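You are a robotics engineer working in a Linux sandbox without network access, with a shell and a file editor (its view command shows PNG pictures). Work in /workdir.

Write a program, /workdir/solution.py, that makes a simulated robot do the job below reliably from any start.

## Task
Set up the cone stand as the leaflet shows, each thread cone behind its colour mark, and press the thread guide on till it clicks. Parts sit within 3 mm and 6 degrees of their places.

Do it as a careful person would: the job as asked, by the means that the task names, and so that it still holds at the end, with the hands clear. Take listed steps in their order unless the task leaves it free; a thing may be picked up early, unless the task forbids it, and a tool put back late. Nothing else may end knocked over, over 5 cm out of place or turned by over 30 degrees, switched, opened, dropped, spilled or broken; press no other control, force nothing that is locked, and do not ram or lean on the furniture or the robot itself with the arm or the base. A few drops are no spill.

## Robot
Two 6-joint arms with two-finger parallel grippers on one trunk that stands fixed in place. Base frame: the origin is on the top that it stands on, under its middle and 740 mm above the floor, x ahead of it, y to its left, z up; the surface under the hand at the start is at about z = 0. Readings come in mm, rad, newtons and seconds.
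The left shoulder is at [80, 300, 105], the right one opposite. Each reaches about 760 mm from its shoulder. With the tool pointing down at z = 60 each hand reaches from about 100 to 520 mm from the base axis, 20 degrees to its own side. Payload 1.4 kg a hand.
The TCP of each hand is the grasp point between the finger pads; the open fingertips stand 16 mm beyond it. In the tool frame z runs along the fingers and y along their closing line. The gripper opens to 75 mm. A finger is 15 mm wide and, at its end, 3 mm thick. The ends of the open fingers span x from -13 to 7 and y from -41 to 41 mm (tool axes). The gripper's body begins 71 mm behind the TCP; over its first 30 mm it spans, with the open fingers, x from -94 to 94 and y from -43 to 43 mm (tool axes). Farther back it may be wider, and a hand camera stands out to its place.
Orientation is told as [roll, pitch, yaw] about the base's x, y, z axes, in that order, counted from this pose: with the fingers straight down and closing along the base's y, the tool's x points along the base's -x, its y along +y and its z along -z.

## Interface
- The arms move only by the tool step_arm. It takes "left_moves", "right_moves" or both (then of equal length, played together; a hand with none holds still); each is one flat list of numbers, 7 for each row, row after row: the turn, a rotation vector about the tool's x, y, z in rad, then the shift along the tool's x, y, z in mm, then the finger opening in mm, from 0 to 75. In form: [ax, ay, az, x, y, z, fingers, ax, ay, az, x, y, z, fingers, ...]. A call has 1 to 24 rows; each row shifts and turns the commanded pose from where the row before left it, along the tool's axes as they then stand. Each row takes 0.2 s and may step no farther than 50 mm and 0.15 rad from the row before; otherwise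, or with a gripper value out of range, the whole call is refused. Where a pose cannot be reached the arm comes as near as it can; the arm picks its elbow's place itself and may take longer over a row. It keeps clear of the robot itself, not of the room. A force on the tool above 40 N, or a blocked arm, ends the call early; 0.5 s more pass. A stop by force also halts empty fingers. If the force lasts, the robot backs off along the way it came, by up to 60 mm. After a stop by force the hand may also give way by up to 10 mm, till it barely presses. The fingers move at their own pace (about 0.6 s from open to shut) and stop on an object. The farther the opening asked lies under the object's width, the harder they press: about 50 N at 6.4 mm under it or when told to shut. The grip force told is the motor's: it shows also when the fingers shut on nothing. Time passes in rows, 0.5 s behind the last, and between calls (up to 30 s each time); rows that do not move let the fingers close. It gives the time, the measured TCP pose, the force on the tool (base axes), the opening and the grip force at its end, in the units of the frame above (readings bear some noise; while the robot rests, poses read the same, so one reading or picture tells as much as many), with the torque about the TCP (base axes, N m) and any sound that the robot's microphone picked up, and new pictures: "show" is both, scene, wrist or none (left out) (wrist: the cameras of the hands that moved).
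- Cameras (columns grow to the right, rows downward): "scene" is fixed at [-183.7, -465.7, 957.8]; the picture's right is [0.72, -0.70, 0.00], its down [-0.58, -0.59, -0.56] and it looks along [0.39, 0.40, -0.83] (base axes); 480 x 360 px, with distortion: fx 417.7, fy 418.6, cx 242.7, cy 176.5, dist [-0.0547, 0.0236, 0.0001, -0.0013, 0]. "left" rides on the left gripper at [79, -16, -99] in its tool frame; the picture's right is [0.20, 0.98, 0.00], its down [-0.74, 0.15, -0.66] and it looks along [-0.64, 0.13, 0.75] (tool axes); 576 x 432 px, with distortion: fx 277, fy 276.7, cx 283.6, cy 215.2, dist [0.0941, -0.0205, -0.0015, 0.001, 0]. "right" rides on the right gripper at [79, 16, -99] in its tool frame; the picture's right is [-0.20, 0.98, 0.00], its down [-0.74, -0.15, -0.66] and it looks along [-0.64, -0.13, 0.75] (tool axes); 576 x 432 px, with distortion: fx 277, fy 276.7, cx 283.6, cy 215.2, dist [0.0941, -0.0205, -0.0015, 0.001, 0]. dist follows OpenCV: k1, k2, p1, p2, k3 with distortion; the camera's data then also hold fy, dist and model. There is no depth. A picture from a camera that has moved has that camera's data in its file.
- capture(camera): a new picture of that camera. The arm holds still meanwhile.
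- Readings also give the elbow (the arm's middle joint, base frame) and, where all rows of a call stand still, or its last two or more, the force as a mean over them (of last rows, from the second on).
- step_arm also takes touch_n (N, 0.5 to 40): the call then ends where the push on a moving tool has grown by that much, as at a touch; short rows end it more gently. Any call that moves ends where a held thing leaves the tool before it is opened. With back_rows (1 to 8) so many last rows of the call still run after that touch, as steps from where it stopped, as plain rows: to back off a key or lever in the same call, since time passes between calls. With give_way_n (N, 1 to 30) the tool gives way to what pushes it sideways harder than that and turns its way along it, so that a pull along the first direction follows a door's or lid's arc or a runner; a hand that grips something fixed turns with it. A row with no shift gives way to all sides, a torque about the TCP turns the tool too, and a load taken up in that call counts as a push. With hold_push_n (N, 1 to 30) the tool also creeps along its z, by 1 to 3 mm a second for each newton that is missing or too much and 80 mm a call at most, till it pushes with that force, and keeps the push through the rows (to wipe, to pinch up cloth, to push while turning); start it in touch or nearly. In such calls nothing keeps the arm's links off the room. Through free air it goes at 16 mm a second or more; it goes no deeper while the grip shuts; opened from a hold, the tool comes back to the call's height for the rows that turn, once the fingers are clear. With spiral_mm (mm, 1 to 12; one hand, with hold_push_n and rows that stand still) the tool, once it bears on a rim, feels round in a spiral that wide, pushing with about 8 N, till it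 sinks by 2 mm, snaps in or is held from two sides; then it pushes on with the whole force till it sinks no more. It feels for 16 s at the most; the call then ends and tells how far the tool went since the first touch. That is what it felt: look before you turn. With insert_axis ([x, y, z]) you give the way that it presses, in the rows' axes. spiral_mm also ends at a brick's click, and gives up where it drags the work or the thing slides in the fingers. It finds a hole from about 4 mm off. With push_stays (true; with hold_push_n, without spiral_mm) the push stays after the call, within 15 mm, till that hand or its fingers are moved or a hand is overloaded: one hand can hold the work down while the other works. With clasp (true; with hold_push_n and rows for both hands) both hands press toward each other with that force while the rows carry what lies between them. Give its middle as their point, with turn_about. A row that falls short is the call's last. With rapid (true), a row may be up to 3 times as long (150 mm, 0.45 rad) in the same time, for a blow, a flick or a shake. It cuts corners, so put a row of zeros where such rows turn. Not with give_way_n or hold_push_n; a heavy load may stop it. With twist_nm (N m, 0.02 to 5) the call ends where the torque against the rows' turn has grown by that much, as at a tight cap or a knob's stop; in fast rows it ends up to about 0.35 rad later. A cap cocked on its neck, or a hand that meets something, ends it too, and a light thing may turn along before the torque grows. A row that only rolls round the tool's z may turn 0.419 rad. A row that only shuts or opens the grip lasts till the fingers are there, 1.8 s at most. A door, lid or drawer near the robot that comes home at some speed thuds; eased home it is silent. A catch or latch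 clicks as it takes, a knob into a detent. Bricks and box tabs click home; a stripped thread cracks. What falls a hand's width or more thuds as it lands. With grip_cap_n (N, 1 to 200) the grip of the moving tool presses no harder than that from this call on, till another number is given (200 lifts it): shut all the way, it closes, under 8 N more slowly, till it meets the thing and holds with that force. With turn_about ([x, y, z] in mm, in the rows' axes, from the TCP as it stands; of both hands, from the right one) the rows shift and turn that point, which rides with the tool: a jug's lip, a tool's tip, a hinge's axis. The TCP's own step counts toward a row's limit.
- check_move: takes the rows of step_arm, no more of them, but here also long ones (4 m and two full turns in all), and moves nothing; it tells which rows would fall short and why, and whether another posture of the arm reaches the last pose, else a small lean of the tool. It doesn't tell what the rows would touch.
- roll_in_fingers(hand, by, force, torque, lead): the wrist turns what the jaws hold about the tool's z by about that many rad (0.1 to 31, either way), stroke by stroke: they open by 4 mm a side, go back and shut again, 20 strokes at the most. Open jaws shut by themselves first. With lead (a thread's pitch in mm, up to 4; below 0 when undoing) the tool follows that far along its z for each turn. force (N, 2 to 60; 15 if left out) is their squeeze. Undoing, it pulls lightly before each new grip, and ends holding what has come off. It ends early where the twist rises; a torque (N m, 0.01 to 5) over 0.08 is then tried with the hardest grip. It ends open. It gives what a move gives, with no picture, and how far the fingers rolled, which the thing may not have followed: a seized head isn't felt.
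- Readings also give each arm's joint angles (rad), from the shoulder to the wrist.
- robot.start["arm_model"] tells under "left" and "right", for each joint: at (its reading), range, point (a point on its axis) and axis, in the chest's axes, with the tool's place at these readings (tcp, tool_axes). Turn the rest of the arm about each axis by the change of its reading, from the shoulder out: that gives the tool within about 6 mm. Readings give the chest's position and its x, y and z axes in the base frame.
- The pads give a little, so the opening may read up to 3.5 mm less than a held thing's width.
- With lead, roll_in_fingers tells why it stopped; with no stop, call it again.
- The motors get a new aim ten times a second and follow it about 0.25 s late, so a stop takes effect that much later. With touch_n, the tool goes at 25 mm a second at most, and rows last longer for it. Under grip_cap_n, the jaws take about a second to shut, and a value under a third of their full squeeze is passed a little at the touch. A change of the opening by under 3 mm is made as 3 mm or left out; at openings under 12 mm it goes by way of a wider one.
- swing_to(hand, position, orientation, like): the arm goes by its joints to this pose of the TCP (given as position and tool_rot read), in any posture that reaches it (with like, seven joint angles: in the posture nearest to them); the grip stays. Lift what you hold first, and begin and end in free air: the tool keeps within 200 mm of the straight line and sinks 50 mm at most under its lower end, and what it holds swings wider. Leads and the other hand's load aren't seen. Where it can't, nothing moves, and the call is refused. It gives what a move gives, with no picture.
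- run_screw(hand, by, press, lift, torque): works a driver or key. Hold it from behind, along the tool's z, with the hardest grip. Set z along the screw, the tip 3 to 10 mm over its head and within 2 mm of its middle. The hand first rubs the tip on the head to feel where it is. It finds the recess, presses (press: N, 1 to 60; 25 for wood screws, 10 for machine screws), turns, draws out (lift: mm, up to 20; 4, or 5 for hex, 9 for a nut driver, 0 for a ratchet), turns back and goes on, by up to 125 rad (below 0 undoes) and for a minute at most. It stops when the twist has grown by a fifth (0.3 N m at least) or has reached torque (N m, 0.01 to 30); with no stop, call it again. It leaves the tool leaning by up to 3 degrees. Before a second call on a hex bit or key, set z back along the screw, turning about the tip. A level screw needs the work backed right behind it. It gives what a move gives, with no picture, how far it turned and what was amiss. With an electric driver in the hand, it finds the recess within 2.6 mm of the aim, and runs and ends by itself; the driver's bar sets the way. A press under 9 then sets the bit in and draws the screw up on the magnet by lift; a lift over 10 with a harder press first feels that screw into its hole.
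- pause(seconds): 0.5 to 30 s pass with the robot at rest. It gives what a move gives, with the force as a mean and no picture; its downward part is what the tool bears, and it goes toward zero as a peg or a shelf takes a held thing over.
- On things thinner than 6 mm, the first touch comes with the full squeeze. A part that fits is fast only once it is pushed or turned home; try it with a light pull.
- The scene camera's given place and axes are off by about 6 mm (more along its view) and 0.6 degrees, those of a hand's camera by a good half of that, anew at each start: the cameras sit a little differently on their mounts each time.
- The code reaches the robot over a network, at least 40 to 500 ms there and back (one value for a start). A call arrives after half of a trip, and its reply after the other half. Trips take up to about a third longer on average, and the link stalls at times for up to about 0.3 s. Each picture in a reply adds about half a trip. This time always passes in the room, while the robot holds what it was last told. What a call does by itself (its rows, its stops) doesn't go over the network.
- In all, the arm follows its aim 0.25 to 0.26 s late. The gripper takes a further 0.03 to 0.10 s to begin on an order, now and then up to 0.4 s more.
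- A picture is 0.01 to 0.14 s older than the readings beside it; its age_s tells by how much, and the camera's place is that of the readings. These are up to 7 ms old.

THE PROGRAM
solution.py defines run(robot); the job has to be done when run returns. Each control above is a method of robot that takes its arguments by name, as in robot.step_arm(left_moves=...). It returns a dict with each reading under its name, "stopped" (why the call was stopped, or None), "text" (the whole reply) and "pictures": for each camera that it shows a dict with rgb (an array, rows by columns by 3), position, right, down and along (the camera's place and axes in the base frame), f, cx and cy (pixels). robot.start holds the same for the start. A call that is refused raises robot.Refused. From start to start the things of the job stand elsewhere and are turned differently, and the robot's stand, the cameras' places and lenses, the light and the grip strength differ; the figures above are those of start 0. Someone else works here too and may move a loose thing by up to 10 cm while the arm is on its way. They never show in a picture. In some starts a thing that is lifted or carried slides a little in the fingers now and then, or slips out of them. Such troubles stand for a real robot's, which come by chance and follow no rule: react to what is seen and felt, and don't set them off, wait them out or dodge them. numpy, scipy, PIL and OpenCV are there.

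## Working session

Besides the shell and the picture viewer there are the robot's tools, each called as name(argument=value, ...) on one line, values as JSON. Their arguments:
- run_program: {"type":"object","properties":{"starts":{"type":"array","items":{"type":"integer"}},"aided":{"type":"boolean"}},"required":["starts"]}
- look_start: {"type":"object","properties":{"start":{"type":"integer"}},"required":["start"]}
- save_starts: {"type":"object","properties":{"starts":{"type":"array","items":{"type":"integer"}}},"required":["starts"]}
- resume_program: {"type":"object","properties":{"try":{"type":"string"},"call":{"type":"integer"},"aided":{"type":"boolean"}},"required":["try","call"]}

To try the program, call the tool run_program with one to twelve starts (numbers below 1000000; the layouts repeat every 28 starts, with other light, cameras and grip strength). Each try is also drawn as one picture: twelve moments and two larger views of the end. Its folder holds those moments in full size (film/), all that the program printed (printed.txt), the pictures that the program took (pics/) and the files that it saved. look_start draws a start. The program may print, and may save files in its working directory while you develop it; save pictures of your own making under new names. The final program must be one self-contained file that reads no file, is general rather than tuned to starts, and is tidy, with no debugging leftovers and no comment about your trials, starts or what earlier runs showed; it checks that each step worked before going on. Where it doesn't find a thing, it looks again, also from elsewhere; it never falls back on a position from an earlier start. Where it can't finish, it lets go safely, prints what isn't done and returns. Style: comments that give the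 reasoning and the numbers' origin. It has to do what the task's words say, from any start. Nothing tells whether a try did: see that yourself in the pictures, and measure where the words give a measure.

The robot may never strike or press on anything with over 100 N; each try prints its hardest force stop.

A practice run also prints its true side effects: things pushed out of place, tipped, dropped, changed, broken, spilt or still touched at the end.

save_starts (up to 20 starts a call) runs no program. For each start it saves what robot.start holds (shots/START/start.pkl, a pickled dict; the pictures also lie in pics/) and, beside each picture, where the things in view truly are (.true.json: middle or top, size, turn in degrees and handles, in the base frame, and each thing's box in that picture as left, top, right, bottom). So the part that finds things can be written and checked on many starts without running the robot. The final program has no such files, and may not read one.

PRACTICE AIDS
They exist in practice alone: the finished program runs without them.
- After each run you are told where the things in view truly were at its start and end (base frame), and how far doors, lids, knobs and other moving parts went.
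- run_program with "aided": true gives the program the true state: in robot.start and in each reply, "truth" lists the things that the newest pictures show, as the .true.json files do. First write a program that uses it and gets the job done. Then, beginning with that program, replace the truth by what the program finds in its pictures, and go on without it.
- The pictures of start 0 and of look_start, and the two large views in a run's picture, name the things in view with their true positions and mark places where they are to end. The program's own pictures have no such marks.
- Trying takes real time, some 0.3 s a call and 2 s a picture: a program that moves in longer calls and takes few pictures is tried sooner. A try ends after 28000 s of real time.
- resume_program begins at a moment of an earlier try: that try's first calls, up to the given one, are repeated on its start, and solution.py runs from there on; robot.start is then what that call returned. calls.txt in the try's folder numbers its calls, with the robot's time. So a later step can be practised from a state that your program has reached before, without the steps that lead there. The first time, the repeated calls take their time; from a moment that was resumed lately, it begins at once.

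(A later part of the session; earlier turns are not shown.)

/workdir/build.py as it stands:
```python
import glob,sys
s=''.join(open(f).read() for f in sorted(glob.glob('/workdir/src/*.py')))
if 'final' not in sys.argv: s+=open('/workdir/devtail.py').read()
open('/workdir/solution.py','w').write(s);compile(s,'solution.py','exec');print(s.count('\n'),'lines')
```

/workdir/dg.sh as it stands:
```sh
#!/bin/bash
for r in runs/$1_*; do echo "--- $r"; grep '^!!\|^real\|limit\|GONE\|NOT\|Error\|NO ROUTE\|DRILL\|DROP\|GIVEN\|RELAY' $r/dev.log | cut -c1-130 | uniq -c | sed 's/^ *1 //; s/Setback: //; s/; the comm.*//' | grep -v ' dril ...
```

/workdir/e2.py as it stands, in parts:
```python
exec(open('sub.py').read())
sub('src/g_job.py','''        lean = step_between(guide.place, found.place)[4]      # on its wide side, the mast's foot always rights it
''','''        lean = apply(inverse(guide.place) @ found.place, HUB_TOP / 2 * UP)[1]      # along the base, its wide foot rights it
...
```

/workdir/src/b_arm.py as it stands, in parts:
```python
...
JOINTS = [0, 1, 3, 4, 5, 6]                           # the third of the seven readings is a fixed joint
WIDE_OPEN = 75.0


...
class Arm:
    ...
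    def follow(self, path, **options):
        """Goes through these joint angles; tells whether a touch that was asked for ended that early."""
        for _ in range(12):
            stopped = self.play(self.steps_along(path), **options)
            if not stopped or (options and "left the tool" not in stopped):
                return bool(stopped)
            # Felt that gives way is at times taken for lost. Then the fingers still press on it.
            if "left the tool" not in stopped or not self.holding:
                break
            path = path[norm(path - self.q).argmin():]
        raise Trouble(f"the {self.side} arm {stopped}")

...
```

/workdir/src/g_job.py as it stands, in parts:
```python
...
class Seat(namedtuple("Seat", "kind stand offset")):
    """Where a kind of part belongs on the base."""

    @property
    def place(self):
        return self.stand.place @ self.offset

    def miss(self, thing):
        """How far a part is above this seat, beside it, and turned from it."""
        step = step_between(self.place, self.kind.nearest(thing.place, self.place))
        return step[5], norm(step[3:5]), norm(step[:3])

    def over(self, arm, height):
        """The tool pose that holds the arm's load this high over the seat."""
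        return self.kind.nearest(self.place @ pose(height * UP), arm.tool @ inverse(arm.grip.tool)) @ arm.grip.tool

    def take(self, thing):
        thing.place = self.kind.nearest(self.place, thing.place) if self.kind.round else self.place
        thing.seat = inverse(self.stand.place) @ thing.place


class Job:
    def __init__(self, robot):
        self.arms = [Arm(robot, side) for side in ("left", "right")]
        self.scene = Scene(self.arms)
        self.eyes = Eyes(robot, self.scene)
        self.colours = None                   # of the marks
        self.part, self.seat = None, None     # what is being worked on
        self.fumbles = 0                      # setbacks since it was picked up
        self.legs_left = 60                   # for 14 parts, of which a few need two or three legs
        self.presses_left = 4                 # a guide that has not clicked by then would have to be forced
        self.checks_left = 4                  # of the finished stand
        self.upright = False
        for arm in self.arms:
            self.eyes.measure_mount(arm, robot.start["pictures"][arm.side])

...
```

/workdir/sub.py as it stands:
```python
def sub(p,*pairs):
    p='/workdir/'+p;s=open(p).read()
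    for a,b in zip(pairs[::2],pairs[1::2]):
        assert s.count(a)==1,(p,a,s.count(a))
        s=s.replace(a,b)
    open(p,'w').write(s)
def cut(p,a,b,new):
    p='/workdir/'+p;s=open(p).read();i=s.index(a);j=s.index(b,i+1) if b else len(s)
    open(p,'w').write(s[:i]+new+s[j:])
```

View /workdir/v/a.png

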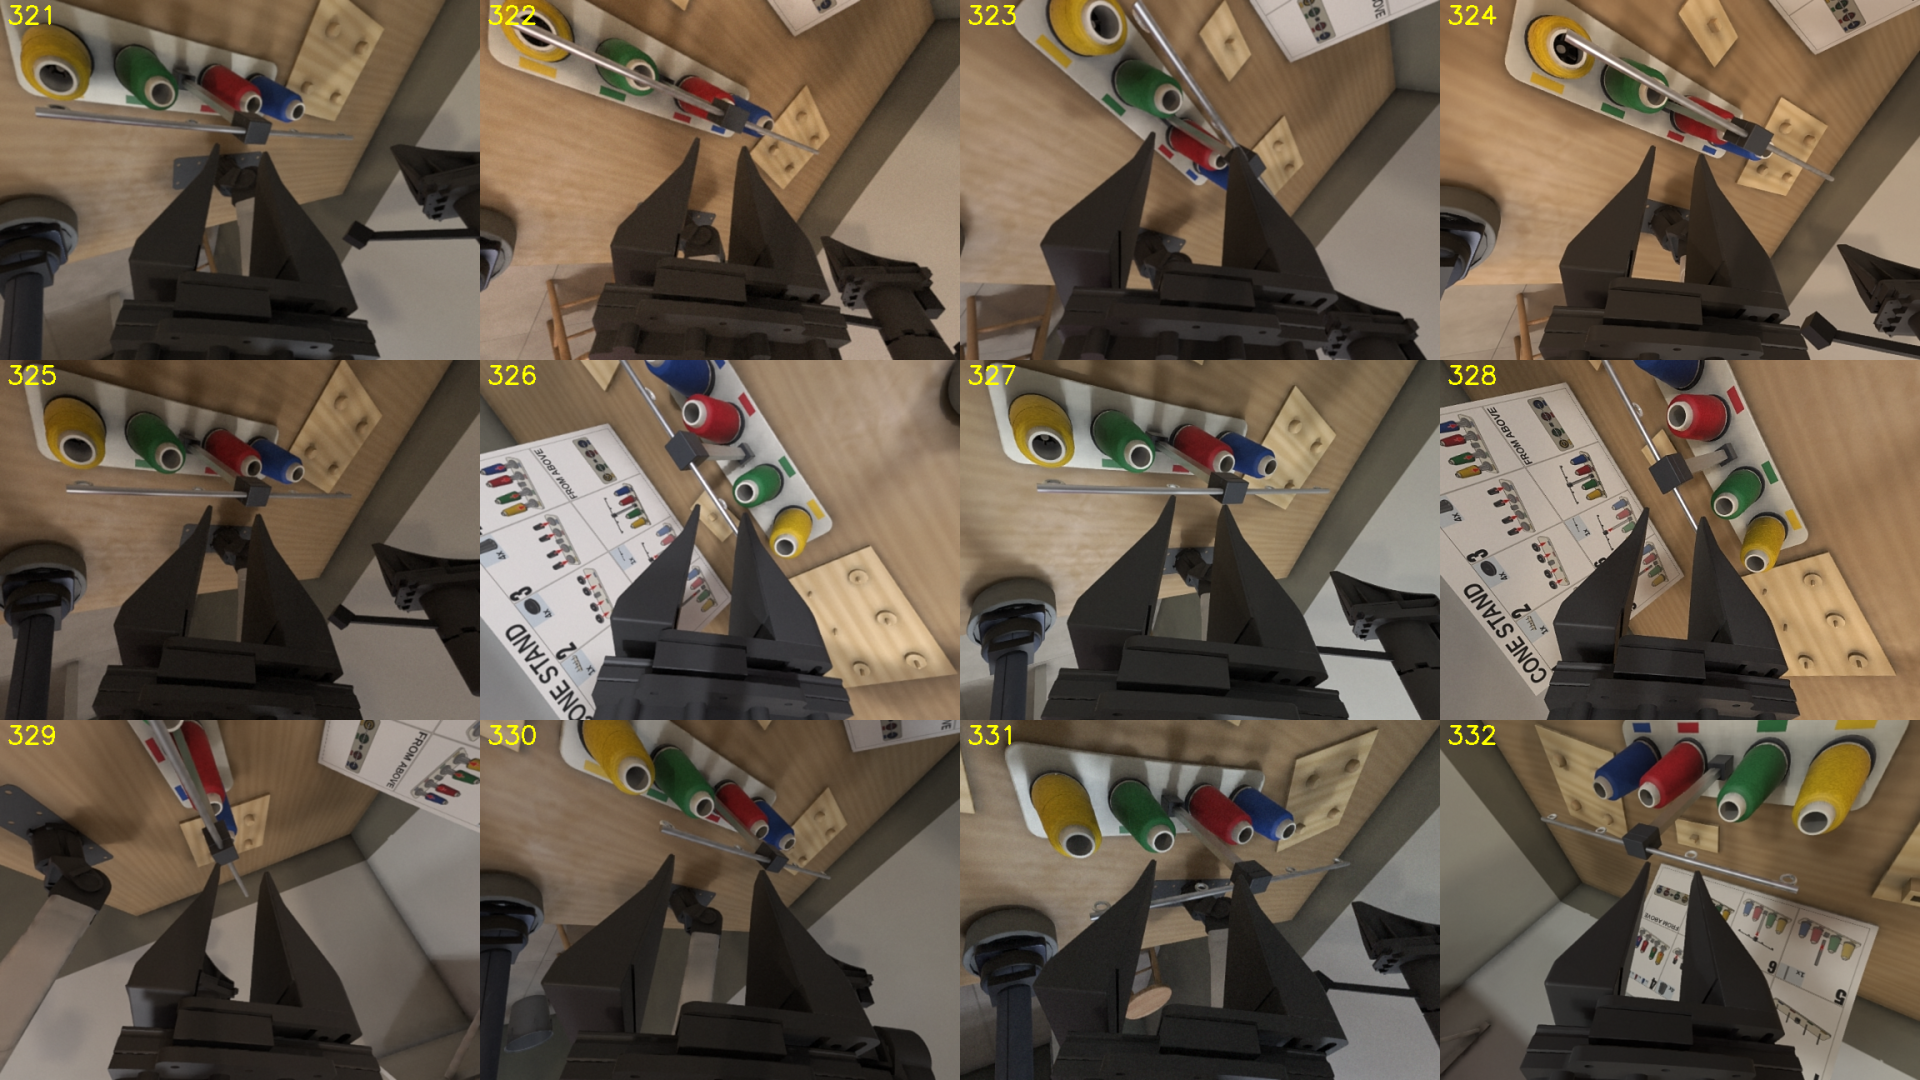

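```bash
cd /workdir && python3 - <<'E'
exec(open('sub.py').read())
sub('src/b_arm.py',
'''    @property
    def holding(self):
        return self.width > 1.5 and self.reply[self.side + "_gripper_force"] > 1
''',
'''    def feels_load(self, side):
        """Whether a hand's fingers press on something, by this arm's last reply; shut on nothing, they press too."""
        return self.reply[side + "_opening"] > 1.5 and self.reply[side + "_gripper_force"] > 1

    @property
    def holding(self):
        return self.feels_load(self.side)
''',
'''            # Felt that gives way is at times taken for lost. Then the fingers still press on it.
            if "left the tool" not in stopped or not self.holding:
''',
'''            # Felt that gives way in either hand is at times taken for lost. Then the fingers still press on it.
            if "left the tool" not in stopped or not any(map(self.feels_load, SIDES)):
''',
'''WIDE_OPEN = 75.0
''','''SIDES, WIDE_OPEN = ("left", "right"), 75.0
''')
sub('src/g_job.py','''for side in ("left", "right")]''','''for side in SIDES]''')
E
echo '{"draw":0,"most":19,"secs":4800}' > devcfg.json; python3 build.py; cat devtail.py | head -70; grep -h 'left the tool' runs/04[01]*/dev.log runs/03[34]*/dev.log | grep -v '^!!' | cut -c1-150 | head -30
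```

```text
2216 lines

# ======== development harness (never part of the final file)
import pickle as _pk, time as _tm, os as _os, json as _js, traceback as _tb
np.set_printoptions(suppress=True,precision=1,linewidth=250)
_LOG=[None]
def L(*a):
    print(*a,file=_LOG[0],flush=True)
class Recorder:
    def __init__(s,robot,n=0):
        s.t0=_tm.time();s.r=robot;s.start=robot.start;s.Refused=robot.Refused;s.n=n;s.f=open('calls.pkl','wb');s.truth={};s.keep(None,{},robot.start)
    def keep(s,m,k,r):
        d=dict(r);d['pictures']={c:{a:b for a,b in p.items() if a!='rgb'} for c,p in (r.get('pictures') or {}).items()}
        _pk.dump((s.n,m,k,d),s.f);s.f.flush()
    def __getattr__(s,m):
        def call(**k):
            if _tm.time()-s.t0>_CFG.get('secs',3000): raise Enough
            r=getattr(s.r,m)(**k);s.n+=1;s.keep(m,k,r);_note(s.n,m,k,r);return r
        return call
class Replayer:
    class Refused(Exception): pass
    def __init__(s,run):
        s.run=run;s.calls=[];f=open(run+'/calls.pkl','rb')
        try:
            while 1: s.calls.append(_pk.load(f))
        except EOFError: pass
        import glob as _g
        fs=sorted(_g.glob(run+'/pics/*.png'),key=lambda f:int(f.split('/')[-1].split('_')[0]));s.file={}
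        for c in ('scene','left','right'):
            for n,f in zip([n for n,m,k,d in s.calls if c in d['pictures']],[f for f in fs if f.endswith(c+'.png')]): s.file[n,c]=f
        s.i=0;s.n=s.calls[0][0];s.start=s.load(0)
    def load(s,i):
        n,m,k,d=s.calls[i]
        for c,p in d['pictures'].items(): p['rgb']=cv2.imread(s.file[n,c])[...,::-1].copy()
        return d
    def __getattr__(s,m):
        def call(**k):
            s.i+=1
            if s.i>=len(s.calls) or s.calls[s.i][1]!=m or set(k)!=set(s.calls[s.i][2]) or k.get('camera')!=s.calls[s.i][2].get('camera'): raise SystemExit('replay diverges at %d'%s.i)
            s.n=s.calls[s.i][0];r=s.load(s.i);_note(s.n,m,k,r);return r
        return call
_R=[None];_TRUTH=[]
def _note(n,m,k,r):
    _TRUTH[:]=r.get('truth') or _TRUTH
    if m=='capture': return
    h='left' if 'left_moves' in k or k.get('hand')=='left' else 'right'
    o={a:b for a,b in k.items() if 'moves' not in a};rows=np.reshape(k.get(h+'_moves',[0]*7),(-1,7))
    extra=[l for l in r['text'].split('\n') if any(w in l.lower() for w in('sound','click','thud','short','slid','heard'))]
    if _CFG.get('calls') or (r['stopped'] and 'as was asked' not in r['stopped'] and 'grip_cap_n' not in o) or extra: L('  #%d %s %dr'%(n,h[0],len(rows)),np.round(r[h+'_position'],1),'F',r[h+'_force'],'w',r[h+'_opening'],r[h+'_gripper_force'],o or '',(r['stopped'] or '')[:110],*[e[:200] for e in extra])
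_CFG={}
def overlay(views,things,others,name):
    ims=[]
    for v in views[:3]:
        im=cv2.resize((255*(v.rgb/255)**.8*(.7+.3*v.free[...,None])).astype(np.uint8),None,fx=2,fy=2,interpolation=cv2.INTER_CUBIC)
        ts=things if v is views[0] else _fit([v],[Thing(t.kind,t.place,VIEW_DOUBT) for t in things],others,(4,2))
        for t in ts:
            e=Edges(v,t.kind.outlines,t.place,t.kind.screens(v,t.place,[(o.kind,o.place) for o in [*ts,*others] if o is not t]));off,seen=e.measure(2)
            for p,ok in zip(e.pixels,seen&(abs(off)<.9)): cv2.circle(im,tuple(np.round(((p+.5)*2-.5)*8).astype(int)),11,(0,255,0) if ok else (255,0,0),-1,cv2.LINE_AA,3)
        ims.append(im[::-1,::-1])
    cv2.imwrite(name,np.hstack(ims)[...,::-1],[cv2.IMWRITE_JPEG_QUALITY,88])
def brief(t): return '%s %s y%.1f l%.1f s%.2f n%d'%(t.kind.name,where(t.place).round(1),yaw_of(t.place)/DEG,lean_of(t.place)/DEG,t.support,t.count)
_fit=fit;_FITS=[]
def fit(views,things,others=(),*a,**k):
    out=_fit(views,things,others,*a,**k)
    for t in out: t.made=(views,out,[Thing(o.kind,o.place) for o in others])
    if _CFG.get('fits'): L('     fit@%d v%d'%(_R[0].n,len(views)),' | '.join(brief(t) for t in out))
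    return out
def show(t,tag=''):
    if _CFG.get('draw') and hasattr(t,'made'):
        _os.makedirs(_CFG.get('dir','ov'),exist_ok=True);overlay(*t.made,'%s/%03d_%s%s.jpg'%(_CFG.get('dir','ov'),_R[0].n,t.kind.name.replace(' ','_'),tag))
def after(cls,name,f):
  #173 l 6r [172.  345.7  33. ] F [-1.2, 1.1, -1.3] w 47.6 4.4  stopped in row 1 (left hand): the held thing left the tool; the commanded pose is now 
  #131 l 5r [ 285.6 -140.    86.1] F [0.8, -0.5, 0.6] w 49.1 4.1 {'touch_n': 10.0} stopped in row 5 (left hand): the held thing left the tool; the com
  #470 r 22r [ 307.7 -438.8  152.7] F [0.1, 0.1, -0.3] w 25.5 0.0  stopped in row 8 (right hand): the held thing left the tool; the commanded pose is 
  #114 r 6r [253.6 182.3  48.7] F [0.1, 1.0, 0.3] w 49.3 2.1  stopped in row 3 (right hand): the held thing left the tool; the commanded pose is now t
  #134 r 2r [ 226.4 -257.3   30.4] F [-0.3, -0.1, 0.1] w 49.2 3.6 {'touch_n': 10.0} stopped in row 2 (right hand): the held thing left the tool; the c
  #135 r 2r [ 226.3 -257.2   30.4] F [-0.5, -0.1, 0.1] w 49.2 3.8 {'touch_n': 10.0} stopped in row 2 (right hand): the held thing left the tool; the c
  #451 r 24r [ 363.3 -483.7  154. ] F [1.9, -1.4, 1.7] w 17.9 0.0  stopped in row 7 (right hand): the held thing left the tool; the commanded pose is 
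  #74 r 6r [245.7 220.   45.3] F [0.2, 2.3, -0.7] w 49.4 3.1  stopped in row 2 (right hand): the held thing left the tool; the commanded pose is now t
  #91 r 2r [ 176.5 -199.2   31.8] F [-0.3, 0.1, 0.6] w 49.3 4.1 {'touch_n': 10.0} stopped in row 2 (right hand): the held thing left the tool; the com
  #649 r 21r [ 289.6 -415.5  150.6] F [-2.5, -0.1, -0.2] w 21.0 0.1  stopped in row 5 (right hand): the held thing left the tool; the commanded pose i
  #719 r 22r [420.6 -70.5 105.2] F [-0.6, -0.7, -1.9] w 0.0 30.5  stopped in row 4 (right hand): the held thing left the tool; the commanded pose is n
  #120 r 6r [ 312.7 -236.2  132.6] F [1.6, 1.1, 1.5] w 49.2 4.1  stopped in row 3 (right hand): the held thing left the tool; the commanded pose is no
  #137 r 16r [ 306.6 -252.6   39.5] F [0.4, 0.7, 1.5] w 49.2 4.4 {'touch_n': 10.0} stopped in row 12 (right hand): the held thing left the tool; the c
  #212 l 16r [310.  -73.2  69. ] F [0.0, -1.1, 1.9] w 49.0 3.7 {'touch_n': 10.0} stopped in row 6 (left hand): the held thing left the tool; the comma
  #213 l 11r [309.9 -73.2  50.9] F [2.3, -1.6, 1.3] w 49.0 3.8 {'touch_n': 10.0} stopped in row 6 (left hand): the held thing left the tool; the comma
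  #214 l 7r [310.4 -72.7  37.1] F [-0.7, 0.4, -0.7] w 49.2 4.2 {'touch_n': 10.0} stopped in row 6 (left hand): the held thing left the tool; the comma
  #215 l 4r [310.4 -72.6  32.3] F [-0.4, 0.9, -0.7] w 49.2 4.0 {'touch_n': 10.0} stopped in row 4 (left hand): the held thing left the tool; the comma
  #217 l 2r [310.3 -72.6  32.7] F [0.3, 0.5, 0.2] w 49.0 2.7 {'touch_n': 10.0} stopped in row 2 (left hand): the held thing left the tool; the command
  #487 r 19r [ 317.3 -439.2  140.6] F [-0.7, -0.1, -1.6] w 15.8 0.0  stopped in row 6 (right hand): the held thing left the tool; the commanded pose i
  #206 l 2r [276.4 -37.   39.9] F [0.0, -0.5, -0.3] w 49.3 3.7 {'touch_n': 10.0} stopped in row 2 (left hand): the held thing left the tool; the comma
  #100 r 15r [ 308.8 -299.1   28.3] F [-0.6, -0.3, 2.0] w 49.2 3.6 {'touch_n': 10.0} stopped in row 14 (right hand): the held thing left the tool; the
  #179 r 17r [ 296.2 -116.8   85.4] F [0.0, -0.1, -0.3] w 49.2 3.3 {'touch_n': 10.0} stopped in row 1 (right hand): the held thing left the tool; the 
  #580 r 24r [ 239.2 -174.8  267.3] F [-0.6, 0.4, 0.5] w 0.0 35.5  stopped in row 22 (right hand): the held thing left the tool; the commanded pose is
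  #111 l 24r [251.  342.3  71.2] F [1.2, 1.0, 1.1] w 49.0 4.4  stopped in row 2 (left hand): the held thing left the tool; the commanded pose is now t
  #112 l 24r [257.2 339.1  80.9] F [0.9, 0.8, -0.1] w 49.0 4.0  stopped in row 3 (left hand): the held thing left the tool; the commanded pose is now 
  #113 l 24r [257.2 339.3  80.9] F [-0.4, 0.6, 0.5] w 49.0 4.5  stopped in row 1 (left hand): the held thing left the tool; the commanded pose is now 
  #114 l 24r [265.8 330.9  94.7] F [0.2, 1.2, -1.3] w 49.0 4.5  stopped in row 3 (left hand): the held thing left the tool; the commanded pose is now 
  #115 l 24r [268.4 329.5 101.1] F [-1.1, 1.9, -2.0] w 49.0 4.6  stopped in row 3 (left hand): the held thing left the tool; the commanded pose is now
  #116 l 24r [273.8 324.1 110.7] F [0.3, -1.0, -1.6] w 49.0 4.0  stopped in row 2 (left hand): the held thing left the tool; the commanded pose is now
  #117 l 24r [279.7 317.1 125. ] F [-1.6, -1.0, -0.1] w 49.0 3.7  stopped in row 2 (left hand): the held thing left the tool; the commanded pose is no
```

run_program(starts=[333,334,335,336,338,339,340,341,342,343,344,345])

```text
start 333: the program ran to its end; ended at 1544 s after 668 calls; force stops 0; side effects: none; picture: runs/043_start333/film.png
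truly, at the start (base frame, mm): cone stand base middle [292.0, -38.0, 42.0], turned -100.0 degrees; flat mast middle [402.0, 200.0, 106.0], turned -93.0 degrees; felt pad middle [259.0, 360.0, 19.0], turned -93.0 degrees; cone holder middle [331.0, 280.0, 29.0], turned -93.0 degrees; yellow thread cone middle [377.0, -348.0, 61.0], turned -77.0 degrees; felt pad middle [255.0, 284.0, 19.0], turned -93.0 degrees; cone holder middle [362.0, 217.0, 29.0], turned 71.0 degrees; green thread cone middle [306.0, -463.0, 61.0], turned -77.0 degrees; felt pad middle [251.0, 208.0, 19.0], turned -93.0 degrees; cone holder middle [463.0, 348.0, 25.0], turned 53.0 degrees; red thread cone middle [399.0, -441.0, 61.0], turned -77.0 degrees; felt pad middle [335.0, 356.0, 19.0], turned -93.0 degrees; cone holder middle [426.0, 283.0, 29.0], turned 78.0 degrees; blue thread cone middle [284.0, -370.0, 61.0], turned -77.0 degrees; thread guide middle [430.0, -102.0, 22.0], turned -92.0 degrees; pad and holder board middle [331.0, 280.0, 17.0], turned -93.0 degrees
truly, at the end (base frame, mm): cone stand base middle [292.0, -38.0, 42.0], turned -100.0 degrees; flat mast middle [291.0, -38.0, 110.0], turned -100.0 degrees; felt pad middle [301.0, 15.0, 16.0], turned -175.0 degrees; yellow thread cone middle [315.0, 94.0, 73.0], turned -16.0 degrees; felt pad middle [282.0, -91.0, 16.0], turned -116.0 degrees; green thread cone middle [303.0, 16.0, 73.0], turned 7.0 degrees; felt pad middle [268.0, -168.0, 16.0], turned -145.0 degrees; red thread cone middle [283.0, -90.0, 73.0], turned 0.0 degrees; felt pad middle [315.0, 92.0, 16.0], turned -145.0 degrees; blue thread cone middle [270.0, -167.0, 73.0], turned -28.0 degrees; thread guide middle [291.0, -38.0, 204.0], turned -101.0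 degrees; thread cone board middle [342.0, -405.0, 12.0], turned -77.0 degrees; pad and holder board middle [329.0, 281.0, 17.0], turned -93.0 degrees
Done.

start 334: the program ran to its end; ended at 1293 s after 609 calls; force stops 0; side effects: none; picture: runs/043_start334/film.png
truly, at the start (base frame, mm): cone stand base middle [287.0, -163.0, 42.0], turned -86.0 degrees; flat mast middle [427.0, 88.0, 106.0], turned -94.0 degrees; felt pad middle [286.0, 250.0, 19.0], turned -94.0 degrees; cone holder middle [345.0, 132.0, 29.0], turned 141.0 degrees; yellow thread cone middle [436.0, -470.0, 61.0], turned -92.0 degrees; felt pad middle [280.0, 174.0, 19.0], turned -94.0 degrees; cone holder middle [335.0, 62.0, 29.0], turned 170.0 degrees; green thread cone middle [337.0, -563.0, 61.0], turned -92.0 degrees; felt pad middle [275.0, 98.0, 19.0], turned -94.0 degrees; cone holder middle [437.0, 240.0, 29.0], turned -94.0 degrees; red thread cone middle [433.0, -566.0, 61.0], turned -92.0 degrees; felt pad middle [361.0, 245.0, 19.0], turned -94.0 degrees; cone holder middle [432.0, 164.0, 29.0], turned -94.0 degrees; blue thread cone middle [340.0, -467.0, 61.0], turned -92.0 degrees; thread guide middle [435.0, -114.0, 22.0], turned -96.0 degrees; thread cone board middle [386.0, -516.0, 12.0], turned -92.0 degrees
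truly, at the end (base frame, mm): cone stand base middle [287.0, -163.0, 42.0], turned -86.0 degrees; flat mast middle [287.0, -163.0, 110.0], turned -86.0 degrees; felt pad middle [283.0, -110.0, 16.0], turned -139.0 degrees; yellow thread cone middle [278.0, -31.0, 73.0], turned -16.0 degrees; felt pad middle [290.0, -217.0, 16.0], turned -132.0 degrees; green thread cone middle [284.0, -110.0, 73.0], turned -12.0 degrees; felt pad middle [295.0, -295.0, 16.0], turned -146.0 degrees; cone holder middle [278.0, -31.0, 41.0], turned -136.0 degrees; red thread cone middle [292.0, -217.0, 73.0], turned -45.0 degrees; felt pad middle [278.0, -31.0, 16.0], turned -146.0 degrees; blue thread cone middle [296.0, -296.0, 73.0], turned -53.0 degrees; thread guide middle [287.0, -163.0, 204.0], turned -87.0 degrees; folded teal t-shirt middle [306.0, 626.0, 30.0], turned -89.0 degrees; thread cone board middle [386.0, -516.0, 12.0], turned -92.0 degrees; folded teal t-shirt middle [312.0, 631.0, 10.0], turned -91.0 degrees; pad and holder board middle [355.0, 169.0, 17.0], turned -94.0 degrees
Done.

start 335: the program ran to its end; ended at 1371 s after 604 calls; force stops 0; side effects: none; picture: runs/043_start335/film.png
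truly, at the start (base frame, mm): cone stand base middle [281.0, -136.0, 42.0], turned -95.0 degrees; flat mast middle [425.0, 99.0, 106.0], turned -90.0 degrees; felt pad middle [273.0, 251.0, 19.0], turned -90.0 degrees; cone holder middle [419.0, 274.0, 29.0], turned -128.0 degrees; yellow thread cone middle [431.0, -435.0, 61.0], turned -91.0 degrees; felt pad middle [273.0, 175.0, 19.0], turned -90.0 degrees; cone holder middle [345.0, 75.0, 29.0], turned -174.0 degrees; green thread cone middle [334.0, -529.0, 61.0], turned -91.0 degrees; felt pad middle [273.0, 99.0, 19.0], turned -90.0 degrees; cone holder middle [422.0, 46.0, 25.0], turned -92.0 degrees; red thread cone middle [430.0, -531.0, 61.0], turned -91.0 degrees; felt pad middle [349.0, 251.0, 19.0], turned -90.0 degrees; cone holder middle [419.0, 210.0, 29.0], turned -24.0 degrees; blue thread cone middle [335.0, -433.0, 61.0], turned -91.0 degrees; thread guide middle [422.0, -191.0, 22.0], turned -99.0 degrees; pad and holder board middle [349.0, 175.0, 17.0], turned -90.0 degrees
truly, at the end (base frame, mm): cone stand base middle [281.0, -136.0, 42.0], turned -95.0 degrees; flat mast middle [281.0, -137.0, 110.0], turned -95.0 degrees; felt pad middle [286.0, -83.0, 16.0], turned -96.0 degrees; cone holder middle [286.0, -82.0, 41.0], turned -149.0 degrees; yellow thread cone middle [293.0, -5.0, 73.0], turned -21.0 degrees; felt pad middle [270.0, -268.0, 16.0], turned -168.0 degrees; green thread cone middle [286.0, -81.0, 73.0], turned -13.0 degrees; felt pad middle [276.0, -190.0, 16.0], turned -110.0 degrees; cone holder middle [292.0, -5.0, 41.0], turned -82.0 degrees; red thread cone middle [277.0, -191.0, 73.0], turned -28.0 degrees; felt pad middle [292.0, -5.0, 16.0], turned -112.0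 degrees; blue thread cone middle [270.0, -269.0, 73.0], turned -54.0 degrees; thread guide middle [281.0, -137.0, 204.0], turned -96.0 degrees; folded teal t-shirt middle [306.0, 626.0, 30.0], turned -89.0 degrees; thread cone board middle [383.0, -482.0, 12.0], turned -91.0 degrees; folded teal t-shirt middle [312.0, 631.0, 10.0], turned -91.0 degrees
Done.

start 336: the program ran to its end; ended at 1525 s after 684 calls; force stops 0; side effects: none; picture: runs/043_start336/film.png
truly, at the start (base frame, mm): cone stand base middle [183.0, -70.0, 42.0], turned -91.0 degrees; flat mast middle [319.0, 193.0, 106.0], turned -91.0 degrees; felt pad middle [168.0, 347.0, 19.0], turned -91.0 degrees; cone holder middle [243.0, 270.0, 29.0], turned -91.0 degrees; yellow thread cone middle [282.0, -340.0, 61.0], turned -70.0 degrees; felt pad middle [167.0, 271.0, 19.0], turned -91.0 degrees; cone holder middle [273.0, 202.0, 29.0], turned -118.0 degrees; green thread cone middle [225.0, -463.0, 61.0], turned -70.0 degrees; cone holder middle [369.0, 348.0, 26.0], turned -47.0 degrees; red thread cone middle [315.0, -430.0, 61.0], turned -70.0 degrees; felt pad middle [244.0, 346.0, 19.0], turned -91.0 degrees; cone holder middle [367.0, 283.0, 26.0], turned -97.0 degrees; blue thread cone middle [192.0, -373.0, 61.0], turned -70.0 degrees; thread guide middle [285.0, -15.0, 22.0], turned 83.0 degrees; pad and holder board middle [243.0, 270.0, 17.0], turned -91.0 degrees; thread cone board middle [254.0, -402.0, 12.0], turned -70.0 degrees
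truly, at the end (base frame, mm): cone stand base middle [183.0, -70.0, 42.0], turned -91.0 degrees; flat mast middle [183.0, -70.0, 110.0], turned -91.0 degrees; felt pad middle [183.0, -16.0, 16.0], turned 119.0 degrees; yellow thread cone middle [186.0, 63.0, 73.0], turned 14.0 degrees; felt pad middle [185.0, 62.0, 16.0], turned -166.0 degrees; green thread cone middle [183.0, -17.0, 73.0], turned 30.0 degrees; felt pad middle [180.0, -202.0, 16.0], turned -46.0 degrees; cone holder middle [184.0, -16.0, 41.0], turned -136.0 degrees; red thread cone middle [182.0, -123.0, 73.0], turned -3.0 degrees; felt pad middle [182.0, -124.0, 16.0], turned 168.0 degrees; blue thread cone middle [180.0, -202.0, 73.0], turned 9.0 degrees; thread guide middle [183.0, -70.0, 204.0], turned 89.0 degrees; thread cone board middle [254.0, -402.0, 12.0], turned -70.0 degrees; pad and holder board middle [243.0, 270.0, 17.0], turned -91.0 degrees; folded teal t-shirt middle [206.0, 726.0, 30.0], turned -89.0 degrees
Done.

start 338: the program ran to its end; ended at 1366 s after 591 calls; force stops 0; side effects: none; picture: runs/043_start338/film.png
truly, at the start (base frame, mm): cone stand base middle [295.0, -176.0, 42.0], turned -87.0 degrees; flat mast middle [421.0, 87.0, 106.0], turned -93.0 degrees; felt pad middle [277.0, 246.0, 19.0], turned -93.0 degrees; cone holder middle [349.0, 166.0, 29.0], turned -93.0 degrees; yellow thread cone middle [392.0, -438.0, 61.0], turned -98.0 degrees; felt pad middle [273.0, 170.0, 19.0], turned -93.0 degrees; cone holder middle [381.0, 109.0, 29.0], turned -66.0 degrees; green thread cone middle [284.0, -520.0, 61.0], turned -98.0 degrees; felt pad middle [269.0, 94.0, 19.0], turned -93.0 degrees; cone holder middle [476.0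, 282.0, 26.0], turned 105.0 degrees; red thread cone middle [379.0, -533.0, 61.0], turned -98.0 degrees; felt pad middle [353.0, 242.0, 19.0], turned -93.0 degrees; cone holder middle [452.0, 154.0, 29.0], turned 147.0 degrees; blue thread cone middle [297.0, -425.0, 61.0], turned -98.0 degrees; thread guide middle [429.0, -129.0, 22.0], turned -88.0 degrees; pad and holder board middle [349.0, 166.0, 17.0], turned -93.0 degrees
truly, at the end (base frame, mm): cone stand base middle [295.0, -176.0, 42.0], turned -87.0 degrees; flat mast middle [295.0, -176.0, 110.0], turned -87.0 degrees; felt pad middle [292.0, -122.0, 16.0], turned -88.0 degrees; yellow thread cone middle [290.0, -42.0, 73.0], turned -33.0 degrees; felt pad middle [298.0, -230.0, 16.0], turned -163.0 degrees; green thread cone middle [293.0, -121.0, 73.0], turned -19.0 degrees; felt pad middle [301.0, -308.0, 16.0], turned -177.0 degrees; cone holder middle [289.0, -43.0, 41.0], turned 31.0 degrees; red thread cone middle [299.0, -229.0, 73.0], turned -44.0 degrees; felt pad middle [289.0, -44.0, 16.0], turned -88.0 degrees; blue thread cone middle [303.0, -307.0, 73.0], turned -63.0 degrees; thread guide middle [295.0, -176.0, 204.0], turned -87.0 degrees; thread cone board middle [338.0, -479.0, 12.0], turned -98.0 degrees; folded teal t-shirt middle [306.0, 626.0, 30.0], turned -89.0 degrees; pad and holder board middle [348.0, 167.0, 17.0], turned -93.0 degrees; guide rest middle [427.0, -130.0, 14.0], turned -89.0 degrees
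Done.

start 339: the program ran to its end; ended at 1370 s after 631 calls; force stops 0; side effects: none; picture: runs/043_start339/film.png
truly, at the start (base frame, mm): cone stand base middle [285.0, -120.0, 42.0], turned -85.0 degrees; flat mast middle [412.0, 147.0, 106.0], turned -90.0 degrees; felt pad middle [261.0, 300.0, 19.0], turned -90.0 degrees; cone holder middle [334.0, 201.0, 29.0], turned 92.0 degrees; yellow thread cone middle [431.0, -419.0, 61.0], turned -102.0 degrees; felt pad middle [261.0, 224.0, 19.0], turned -90.0 degrees; cone holder middle [336.0, 148.0, 29.0], turned -90.0 degrees; green thread cone middle [316.0, -492.0, 61.0], turned -102.0 degrees; felt pad middle [260.0, 148.0, 19.0], turned -90.0 degrees; cone holder middle [441.0, 328.0, 29.0], turned 139.0 degrees; red thread cone middle [410.0, -512.0, 61.0], turned -102.0 degrees; felt pad middle [337.0, 300.0, 19.0], turned -90.0 degrees; cone holder middle [436.0, 187.0, 29.0], turned 169.0 degrees; blue thread cone middle [337.0, -398.0, 61.0], turned -102.0 degrees; thread guide middle [410.0, -69.0, 22.0], turned -88.0 degrees; thread cone board middle [373.0, -455.0, 12.0], turned -102.0 degrees
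truly, at the end (base frame, mm): cone stand base middle [285.0, -120.0, 42.0], turned -85.0 degrees; flat mast middle [285.0, -120.0, 110.0], turned -85.0 degrees; felt pad middle [280.0, -66.0, 16.0], turned -145.0 degrees; yellow thread cone middle [274.0, 13.0, 73.0], turned -38.0 degrees; felt pad middle [290.0, -174.0, 16.0], turned -131.0 degrees; green thread cone middle [281.0, -64.0, 73.0], turned -12.0 degrees; felt pad middle [297.0, -251.0, 16.0], turned -147.0 degrees; red thread cone middle [291.0, -172.0, 73.0], turned -37.0 degrees; felt pad middle [274.0, 12.0, 16.0], turned -146.0 degrees; blue thread cone middle [299.0, -251.0, 73.0], turned -72.0 degrees; thread guide middle [285.0, -120.0, 204.0], turned -86.0 degrees; thread cone board middle [373.0, -455.0, 12.0], turned -102.0 degrees; folded teal t-shirt middle [306.0, 676.0, 30.0], turned -89.0 degrees; folded teal t-shirt middle [312.0, 681.0, 10.0], turned -91.0 degrees; pad and holder board middle [336.0, 225.0, 17.0], turned -91.0 degrees
Done.

start 340: the simulator could not run this start; take another

start 341: the program ran to its end; ended at 1433 s after 601 calls; force stops 0; side effects: none; picture: runs/043_start341/film.png
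truly, at the start (base frame, mm): cone stand base middle [287.0, -84.0, 42.0], turned -94.0 degrees; flat mast middle [425.0, 149.0, 106.0], turned -90.0 degrees; felt pad middle [273.0, 301.0, 19.0], turned -90.0 degrees; cone holder middle [349.0, 225.0, 29.0], turned -90.0 degrees; yellow thread cone middle [409.0, -386.0, 61.0], turned -114.0 degrees; felt pad middle [273.0, 225.0, 19.0], turned -90.0 degrees; cone holder middle [349.0, 149.0, 29.0], turned -90.0 degrees; green thread cone middle [283.0, -435.0, 61.0], turned -114.0 degrees; felt pad middle [273.0, 149.0, 19.0], turned -90.0 degrees; cone holder middle [458.0, 352.0, 25.0], turned -96.0 degrees; red thread cone middle [370.0, -474.0, 61.0], turned -114.0 degrees; felt pad middle [349.0, 301.0, 19.0], turned -90.0 degrees; cone holder middle [403.0, 195.0, 29.0], turned 87.0 degrees; blue thread cone middle [321.0, -347.0, 61.0], turned -114.0 degrees; thread guide middle [403.0, -81.0, 22.0], turned -82.0 degrees; pad and holder board middle [349.0, 225.0, 17.0], turned -90.0 degrees
truly, at the end (base frame, mm): cone stand base middle [287.0, -84.0, 42.0], turned -94.0 degrees; flat mast middle [287.0, -84.0, 110.0], turned -94.0 degrees; felt pad middle [291.0, -30.0, 16.0], turned -152.0 degrees; yellow thread cone middle [297.0, 49.0, 73.0], turned -41.0 degrees; felt pad middle [284.0, -138.0, 16.0], turned -155.0 degrees; green thread cone middle [292.0, -31.0, 73.0], turned -31.0 degrees; felt pad middle [279.0, -216.0, 16.0], turned -108.0 degrees; red thread cone middle [285.0, -137.0, 73.0], turned -41.0 degrees; felt pad middle [296.0, 47.0, 16.0], turned -154.0 degrees; blue thread cone middle [279.0, -216.0, 73.0], turned -76.0 degrees; thread guide middle [287.0, -84.0, 204.0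], turned -94.0 degrees; thread cone board middle [346.0, -411.0, 12.0], turned -114.0 degrees; folded teal t-shirt middle [306.0, 676.0, 30.0], turned -89.0 degrees; folded teal t-shirt middle [312.0, 681.0, 10.0], turned -91.0 degrees; pad and holder board middle [349.0, 227.0, 17.0], turned -90.0 degrees
Done.

start 342: the program ran to its end; ended at 1575 s after 694 calls; force stops 0; side effects: none; picture: runs/043_start342/film.png
truly, at the start (base frame, mm): cone stand base middle [242.0, -161.0, 42.0], turned -90.0 degrees; flat mast middle [368.0, 139.0, 106.0], turned -81.0 degrees; felt pad middle [193.0, 263.0, 19.0], turned -81.0 degrees; cone holder middle [280.0, 201.0, 29.0], turned -81.0 degrees; yellow thread cone middle [371.0, -481.0, 61.0], turned 173.0 degrees; felt pad middle [205.0, 188.0, 19.0], turned -81.0 degrees; cone holder middle [293.0, 126.0, 29.0], turned -81.0 degrees; green thread cone middle [236.0, -528.0, 61.0], turned -100.0 degrees; felt pad middle [218.0, 114.0, 19.0], turned -81.0 degrees; cone holder middle [421.0, 294.0, 21.0], turned -101.0 degrees; red thread cone middle [330.0, -545.0, 61.0], turned -100.0 degrees; felt pad middle [268.0, 276.0, 19.0], turned -81.0 degrees; cone holder middle [355.0, 214.0, 29.0], turned -81.0 degrees; blue thread cone middle [253.0, -433.0, 61.0], turned -100.0 degrees; thread guide middle [339.0, -189.0, 10.0], turned 92.0 degrees; guide rest middle [388.0, -191.0, 14.0], turned -97.0 degrees
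truly, at the end (base frame, mm): cone stand base middle [242.0, -161.0, 42.0], turned -90.0 degrees; flat mast middle [242.0, -161.0, 110.0], turned -90.0 degrees; felt pad middle [242.0, -293.0, 16.0], turned 134.0 degrees; yellow thread cone middle [244.0, -29.0, 73.0], turned -104.0 degrees; felt pad middle [242.0, -215.0, 16.0], turned -165.0 degrees; green thread cone middle [244.0, -107.0, 73.0], turned -3.0 degrees; felt pad middle [242.0, -107.0, 16.0], turned -90.0 degrees; red thread cone middle [242.0, -217.0, 73.0], turned -27.0 degrees; felt pad middle [242.0, -29.0, 16.0], turned -105.0 degrees; blue thread cone middle [243.0, -294.0, 73.0], turned -61.0 degrees; thread guide middle [242.0, -161.0, 204.0], turned -91.0 degrees; thread cone board middle [291.0, -489.0, 12.0], turned -100.0 degrees; folded teal t-shirt middle [256.0, 626.0, 30.0], turned -89.0 degrees; folded teal t-shirt middle [262.0, 631.0, 10.0], turned -91.0 degrees; pad and holder board middle [280.0, 201.0, 17.0], turned -80.0 degrees; guide rest middle [388.0, -191.0, 14.0], turned -97.0 degrees
Done.

start 343: the program ran to its end; ended at 1446 s after 680 calls; force stops 0; side effects: none; picture: runs/043_start343/film.png
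truly, at the start (base frame, mm): cone stand base middle [287.0, -188.0, 42.0], turned -96.0 degrees; flat mast middle [406.0, 50.0, 106.0], turned -91.0 degrees; felt pad middle [257.0, 204.0, 19.0], turned -91.0 degrees; cone holder middle [332.0, 127.0, 29.0], turned -91.0 degrees; yellow thread cone middle [391.0, -518.0, 61.0], turned -103.0 degrees; felt pad middle [256.0, 128.0, 19.0], turned -91.0 degrees; cone holder middle [330.0, 51.0, 29.0], turned -91.0 degrees; green thread cone middle [277.0, -591.0, 61.0], turned -103.0 degrees; felt pad middle [254.0, 52.0, 19.0], turned -91.0 degrees; cone holder middle [462.0, 223.0, 25.0], turned -64.0 degrees; red thread cone middle [370.0, -612.0, 61.0], turned -103.0 degrees; felt pad middle [333.0, 203.0, 19.0], turned -91.0 degrees; cone holder middle [385.0, 98.0, 29.0], turned -164.0 degrees; blue thread cone middle [298.0, -497.0, 61.0], turned -103.0 degrees; thread guide middle [434.0, -195.0, 20.0], turned -113.0 degrees; guide rest middle [420.0, -250.0, 14.0], turned -99.0 degrees
truly, at the end (base frame, mm): cone stand base middle [287.0, -188.0, 42.0], turned -96.0 degrees; flat mast middle [287.0, -188.0, 110.0], turned -96.0 degrees; felt pad middle [292.0, -134.0, 16.0], turned -98.0 degrees; yellow thread cone middle [301.0, -55.0, 73.0], turned -34.0 degrees; felt pad middle [282.0, -241.0, 16.0], turned 175.0 degrees; green thread cone middle [294.0, -134.0, 73.0], turned -7.0 degrees; felt pad middle [274.0, -319.0, 16.0], turned -159.0 degrees; red thread cone middle [283.0, -241.0, 73.0], turned -49.0 degrees; felt pad middle [301.0, -56.0, 16.0], turned -126.0 degrees; blue thread cone middle [276.0, -319.0, 73.0], turned -75.0 degrees; thread guide middle [287.0, -188.0, 204.0], turned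 -96.0 degrees; folded teal t-shirt middle [306.0, 576.0, 30.0], turned -89.0 degrees; thread cone board middle [334.0, -554.0, 12.0], turned -103.0 degrees; folded teal t-shirt middle [312.0, 581.0, 10.0], turned -91.0 degrees; guide rest middle [420.0, -250.0, 14.0], turned -99.0 degrees; pad and holder board middle [330.0, 128.0, 17.0], turned -91.0 degrees
Done.

start 344: the program ran to its end; ended at 1446 s after 610 calls; force stops 0; side effects: none; picture: runs/043_start344/film.png
truly, at the start (base frame, mm): cone stand base middle [281.0, -93.0, 42.0], turned -77.0 degrees; flat mast middle [404.0, 158.0, 106.0], turned -93.0 degrees; felt pad middle [260.0, 318.0, 19.0], turned -93.0 degrees; cone holder middle [352.0, 225.0, 29.0], turned 131.0 degrees; yellow thread cone middle [378.0, -356.0, 61.0], turned -80.0 degrees; felt pad middle [256.0, 242.0, 19.0], turned -93.0 degrees; cone holder middle [364.0, 166.0, 29.0], turned -99.0 degrees; green thread cone middle [301.0, -468.0, 61.0], turned -80.0 degrees; felt pad middle [252.0, 166.0, 19.0], turned -93.0 degrees; cone holder middle [453.0, 348.0, 26.0], turned 105.0 degrees; red thread cone middle [395.0, -450.0, 61.0], turned -80.0 degrees; felt pad middle [336.0, 314.0, 19.0], turned -93.0 degrees; cone holder middle [440.0, 262.0, 29.0], turned -30.0 degrees; blue thread cone middle [283.0, -373.0, 61.0], turned -80.0 degrees; thread guide middle [437.0, -103.0, 22.0], turned -108.0 degrees; pad and holder board middle [332.0, 238.0, 17.0], turned -93.0 degrees
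truly, at the end (base frame, mm): cone stand base middle [281.0, -93.0, 42.0], turned -77.0 degrees; flat mast middle [281.0, -93.0, 110.0], turned -77.0 degrees; felt pad middle [269.0, -40.0, 16.0], turned 178.0 degrees; yellow thread cone middle [253.0, 35.0, 73.0], turned -14.0 degrees; felt pad middle [294.0, -146.0, 16.0], turned -108.0 degrees; green thread cone middle [271.0, -39.0, 73.0], turned 13.0 degrees; felt pad middle [312.0, -222.0, 16.0], turned -122.0 degrees; red thread cone middle [295.0, -146.0, 73.0], turned -30.0 degrees; felt pad middle [251.0, 35.0, 16.0], turned -152.0 degrees; blue thread cone middle [313.0, -222.0, 73.0], turned -45.0 degrees; thread guide middle [281.0, -93.0, 204.0], turned -77.0 degrees; thread cone board middle [339.0, -412.0, 12.0], turned -80.0 degrees; folded teal t-shirt middle [306.0, 676.0, 30.0], turned -89.0 degrees; pad and holder board middle [332.0, 238.0, 17.0], turned -93.0 degrees; folded teal t-shirt middle [312.0, 681.0, 10.0], turned -91.0 degrees
Done.

start 345: the program ran to its end; ended at 1461 s after 669 calls; force stops 0; side effects: none; picture: runs/043_start345/film.png
truly, at the start (base frame, mm): cone stand base middle [286.0, -127.0, 42.0], turned -91.0 degrees; flat mast middle [425.0, 99.0, 106.0], turned -90.0 degrees; felt pad middle [273.0, 251.0, 19.0], turned -90.0 degrees; cone holder middle [349.0, 175.0, 29.0], turned -90.0 degrees; yellow thread cone middle [413.0, -418.0, 61.0], turned -109.0 degrees; felt pad middle [273.0, 175.0, 19.0], turned -90.0 degrees; cone holder middle [375.0, 70.0, 29.0], turned -77.0 degrees; green thread cone middle [291.0, -476.0, 61.0], turned -109.0 degrees; felt pad middle [273.0, 99.0, 19.0], turned -90.0 degrees; cone holder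 middle [438.0, 316.0, 16.0], turned -175.0 degrees; red thread cone middle [381.0, -508.0, 61.0], turned -109.0 degrees; felt pad middle [349.0, 251.0, 19.0], turned -90.0 degrees; cone holder middle [425.0, 175.0, 29.0], turned -90.0 degrees; blue thread cone middle [323.0, -386.0, 61.0], turned -109.0 degrees; thread guide middle [434.0, -110.0, 22.0], turned -93.0 degrees; thread cone board middle [352.0, -447.0, 12.0], turned -109.0 degrees
truly, at the end (base frame, mm): cone stand base middle [189.0, -127.0, 42.0], turned -72.0 degrees; flat mast middle [188.0, -127.0, 110.0], turned -72.0 degrees; yellow thread cone middle [147.0, 0.0, 73.0], turned -14.0 degrees; felt pad middle [206.0, -178.0, 16.0], turned -177.0 degrees; green thread cone middle [173.0, -76.0, 73.0], turned -9.0 degrees; felt pad middle [231.0, -252.0, 16.0], turned 152.0 degrees; red thread cone middle [207.0, -179.0, 73.0], turned -38.0 degrees; blue thread cone middle [232.0, -253.0, 73.0], turned -104.0 degrees; thread guide middle [188.0, -127.0, 204.0], turned -72.0 degrees; thread cone board middle [352.0, -447.0, 12.0], turned -109.0 degrees; folded teal t-shirt middle [306.0, 626.0, 30.0], turned -89.0 degrees; folded teal t-shirt middle [312.0, 631.0, 10.0], turned -91.0 degrees; pad and holder board middle [350.0, 176.0, 17.0], turned -90.0 degrees
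Done.
```

```bash
cd /workdir; ./dg.sh 043; ls runs/043_start340 2>/dev/null; tail -5 runs/043_start340/dev.log 2>/dev/null; grep -h 'thud' runs/043*/dev.log | cut -c1-150; grep -c flank runs/043*/dev.log
```

```text
--- runs/043_start333
!! #273 the cone holder is not where it was
  GONE cone holder [362. 214.   8.] cone holder [368.7 222.1   8.2] y-1.2 l17.3 s0.15 n11
== #290 742s cone holder [394. 236.   6.] -> [54.  0. 20.] left cost 4.7 tilt 1 RELAY [140. -61.  31.] 0.7s
!! #668 Done.
real 2146 s cpu 111 s calls 668
--- runs/043_start334
!! #609 Done.
real 1935 s cpu 109 s calls 609
--- runs/043_start335
!! #604 Done.
real 1980 s cpu 103 s calls 604
--- runs/043_start336
!! #297 the cone holder is not where it was
  GONE cone holder [353. 286.   4.] cone holder [359.8 287.4   1.2] y-0.4 l25.0 s0.16 n12
!! #476 the red thread cone slid in the fingers
!! #684 Done.
real 2152 s cpu 113 s calls 684
--- runs/043_start338
!! #591 Done.
real 1994 s cpu 101 s calls 591
--- runs/043_start339
== #285 671s cone holder [427. 184.   7.] -> [-54.   0.  20.] left cost 3.6 tilt 1 RELAY [140.  -1.  31.] 0.7s
!! #291 the cone holder is not where it was
  GONE cone holder [427. 184.   7.] cone holder [428.  187.5   4.5] y-0.3 l9.6 s0.20 n14
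!! #631 Done.
real 2007 s cpu 110 s calls 631
--- runs/043_start341
!! #601 Done.
real 2053 s cpu 110 s calls 601
--- runs/043_start342
!! #101 the right arm stopped in row 2 (right hand): the held thing left the tool
== #591 1341s thread guide [ 351. -192.   13.] -> [  0.   0. 190.] right cost 8.1 tilt 0 RELAY [118.  56.  20.] 2.5s
!! #694 Done.
real 2227 s cpu 114 s calls 694
--- runs/043_start343
!! #79 the felt pad is not where it was
!! #186 the felt pad is not where it was
!! #680 Done.
real 2065 s cpu 108 s calls 680
--- runs/043_start344
!! #610 Done.
real 2096 s cpu 104 s calls 610
--- runs/043_start345
== #325 755s cone holder [432. 290.  19.] -> [-132.    0.   20.] left cost 8.2 tilt 41 RELAY [ 316. -143.   37.] 0.5s
!! #669 Done.
real 2088 s cpu 128 s calls 669
runs/043_start333/dev.log:0
runs/043_start334/dev.log:0
runs/043_start335/dev.log:0
runs/043_start336/dev.log:0
runs/043_start338/dev.log:0
runs/043_start339/dev.log:0
runs/043_start341/dev.log:0
runs/043_start342/dev.log:0
runs/043_start343/dev.log:0
runs/043_start344/dev.log:0
runs/043_start345/dev.log:1
```

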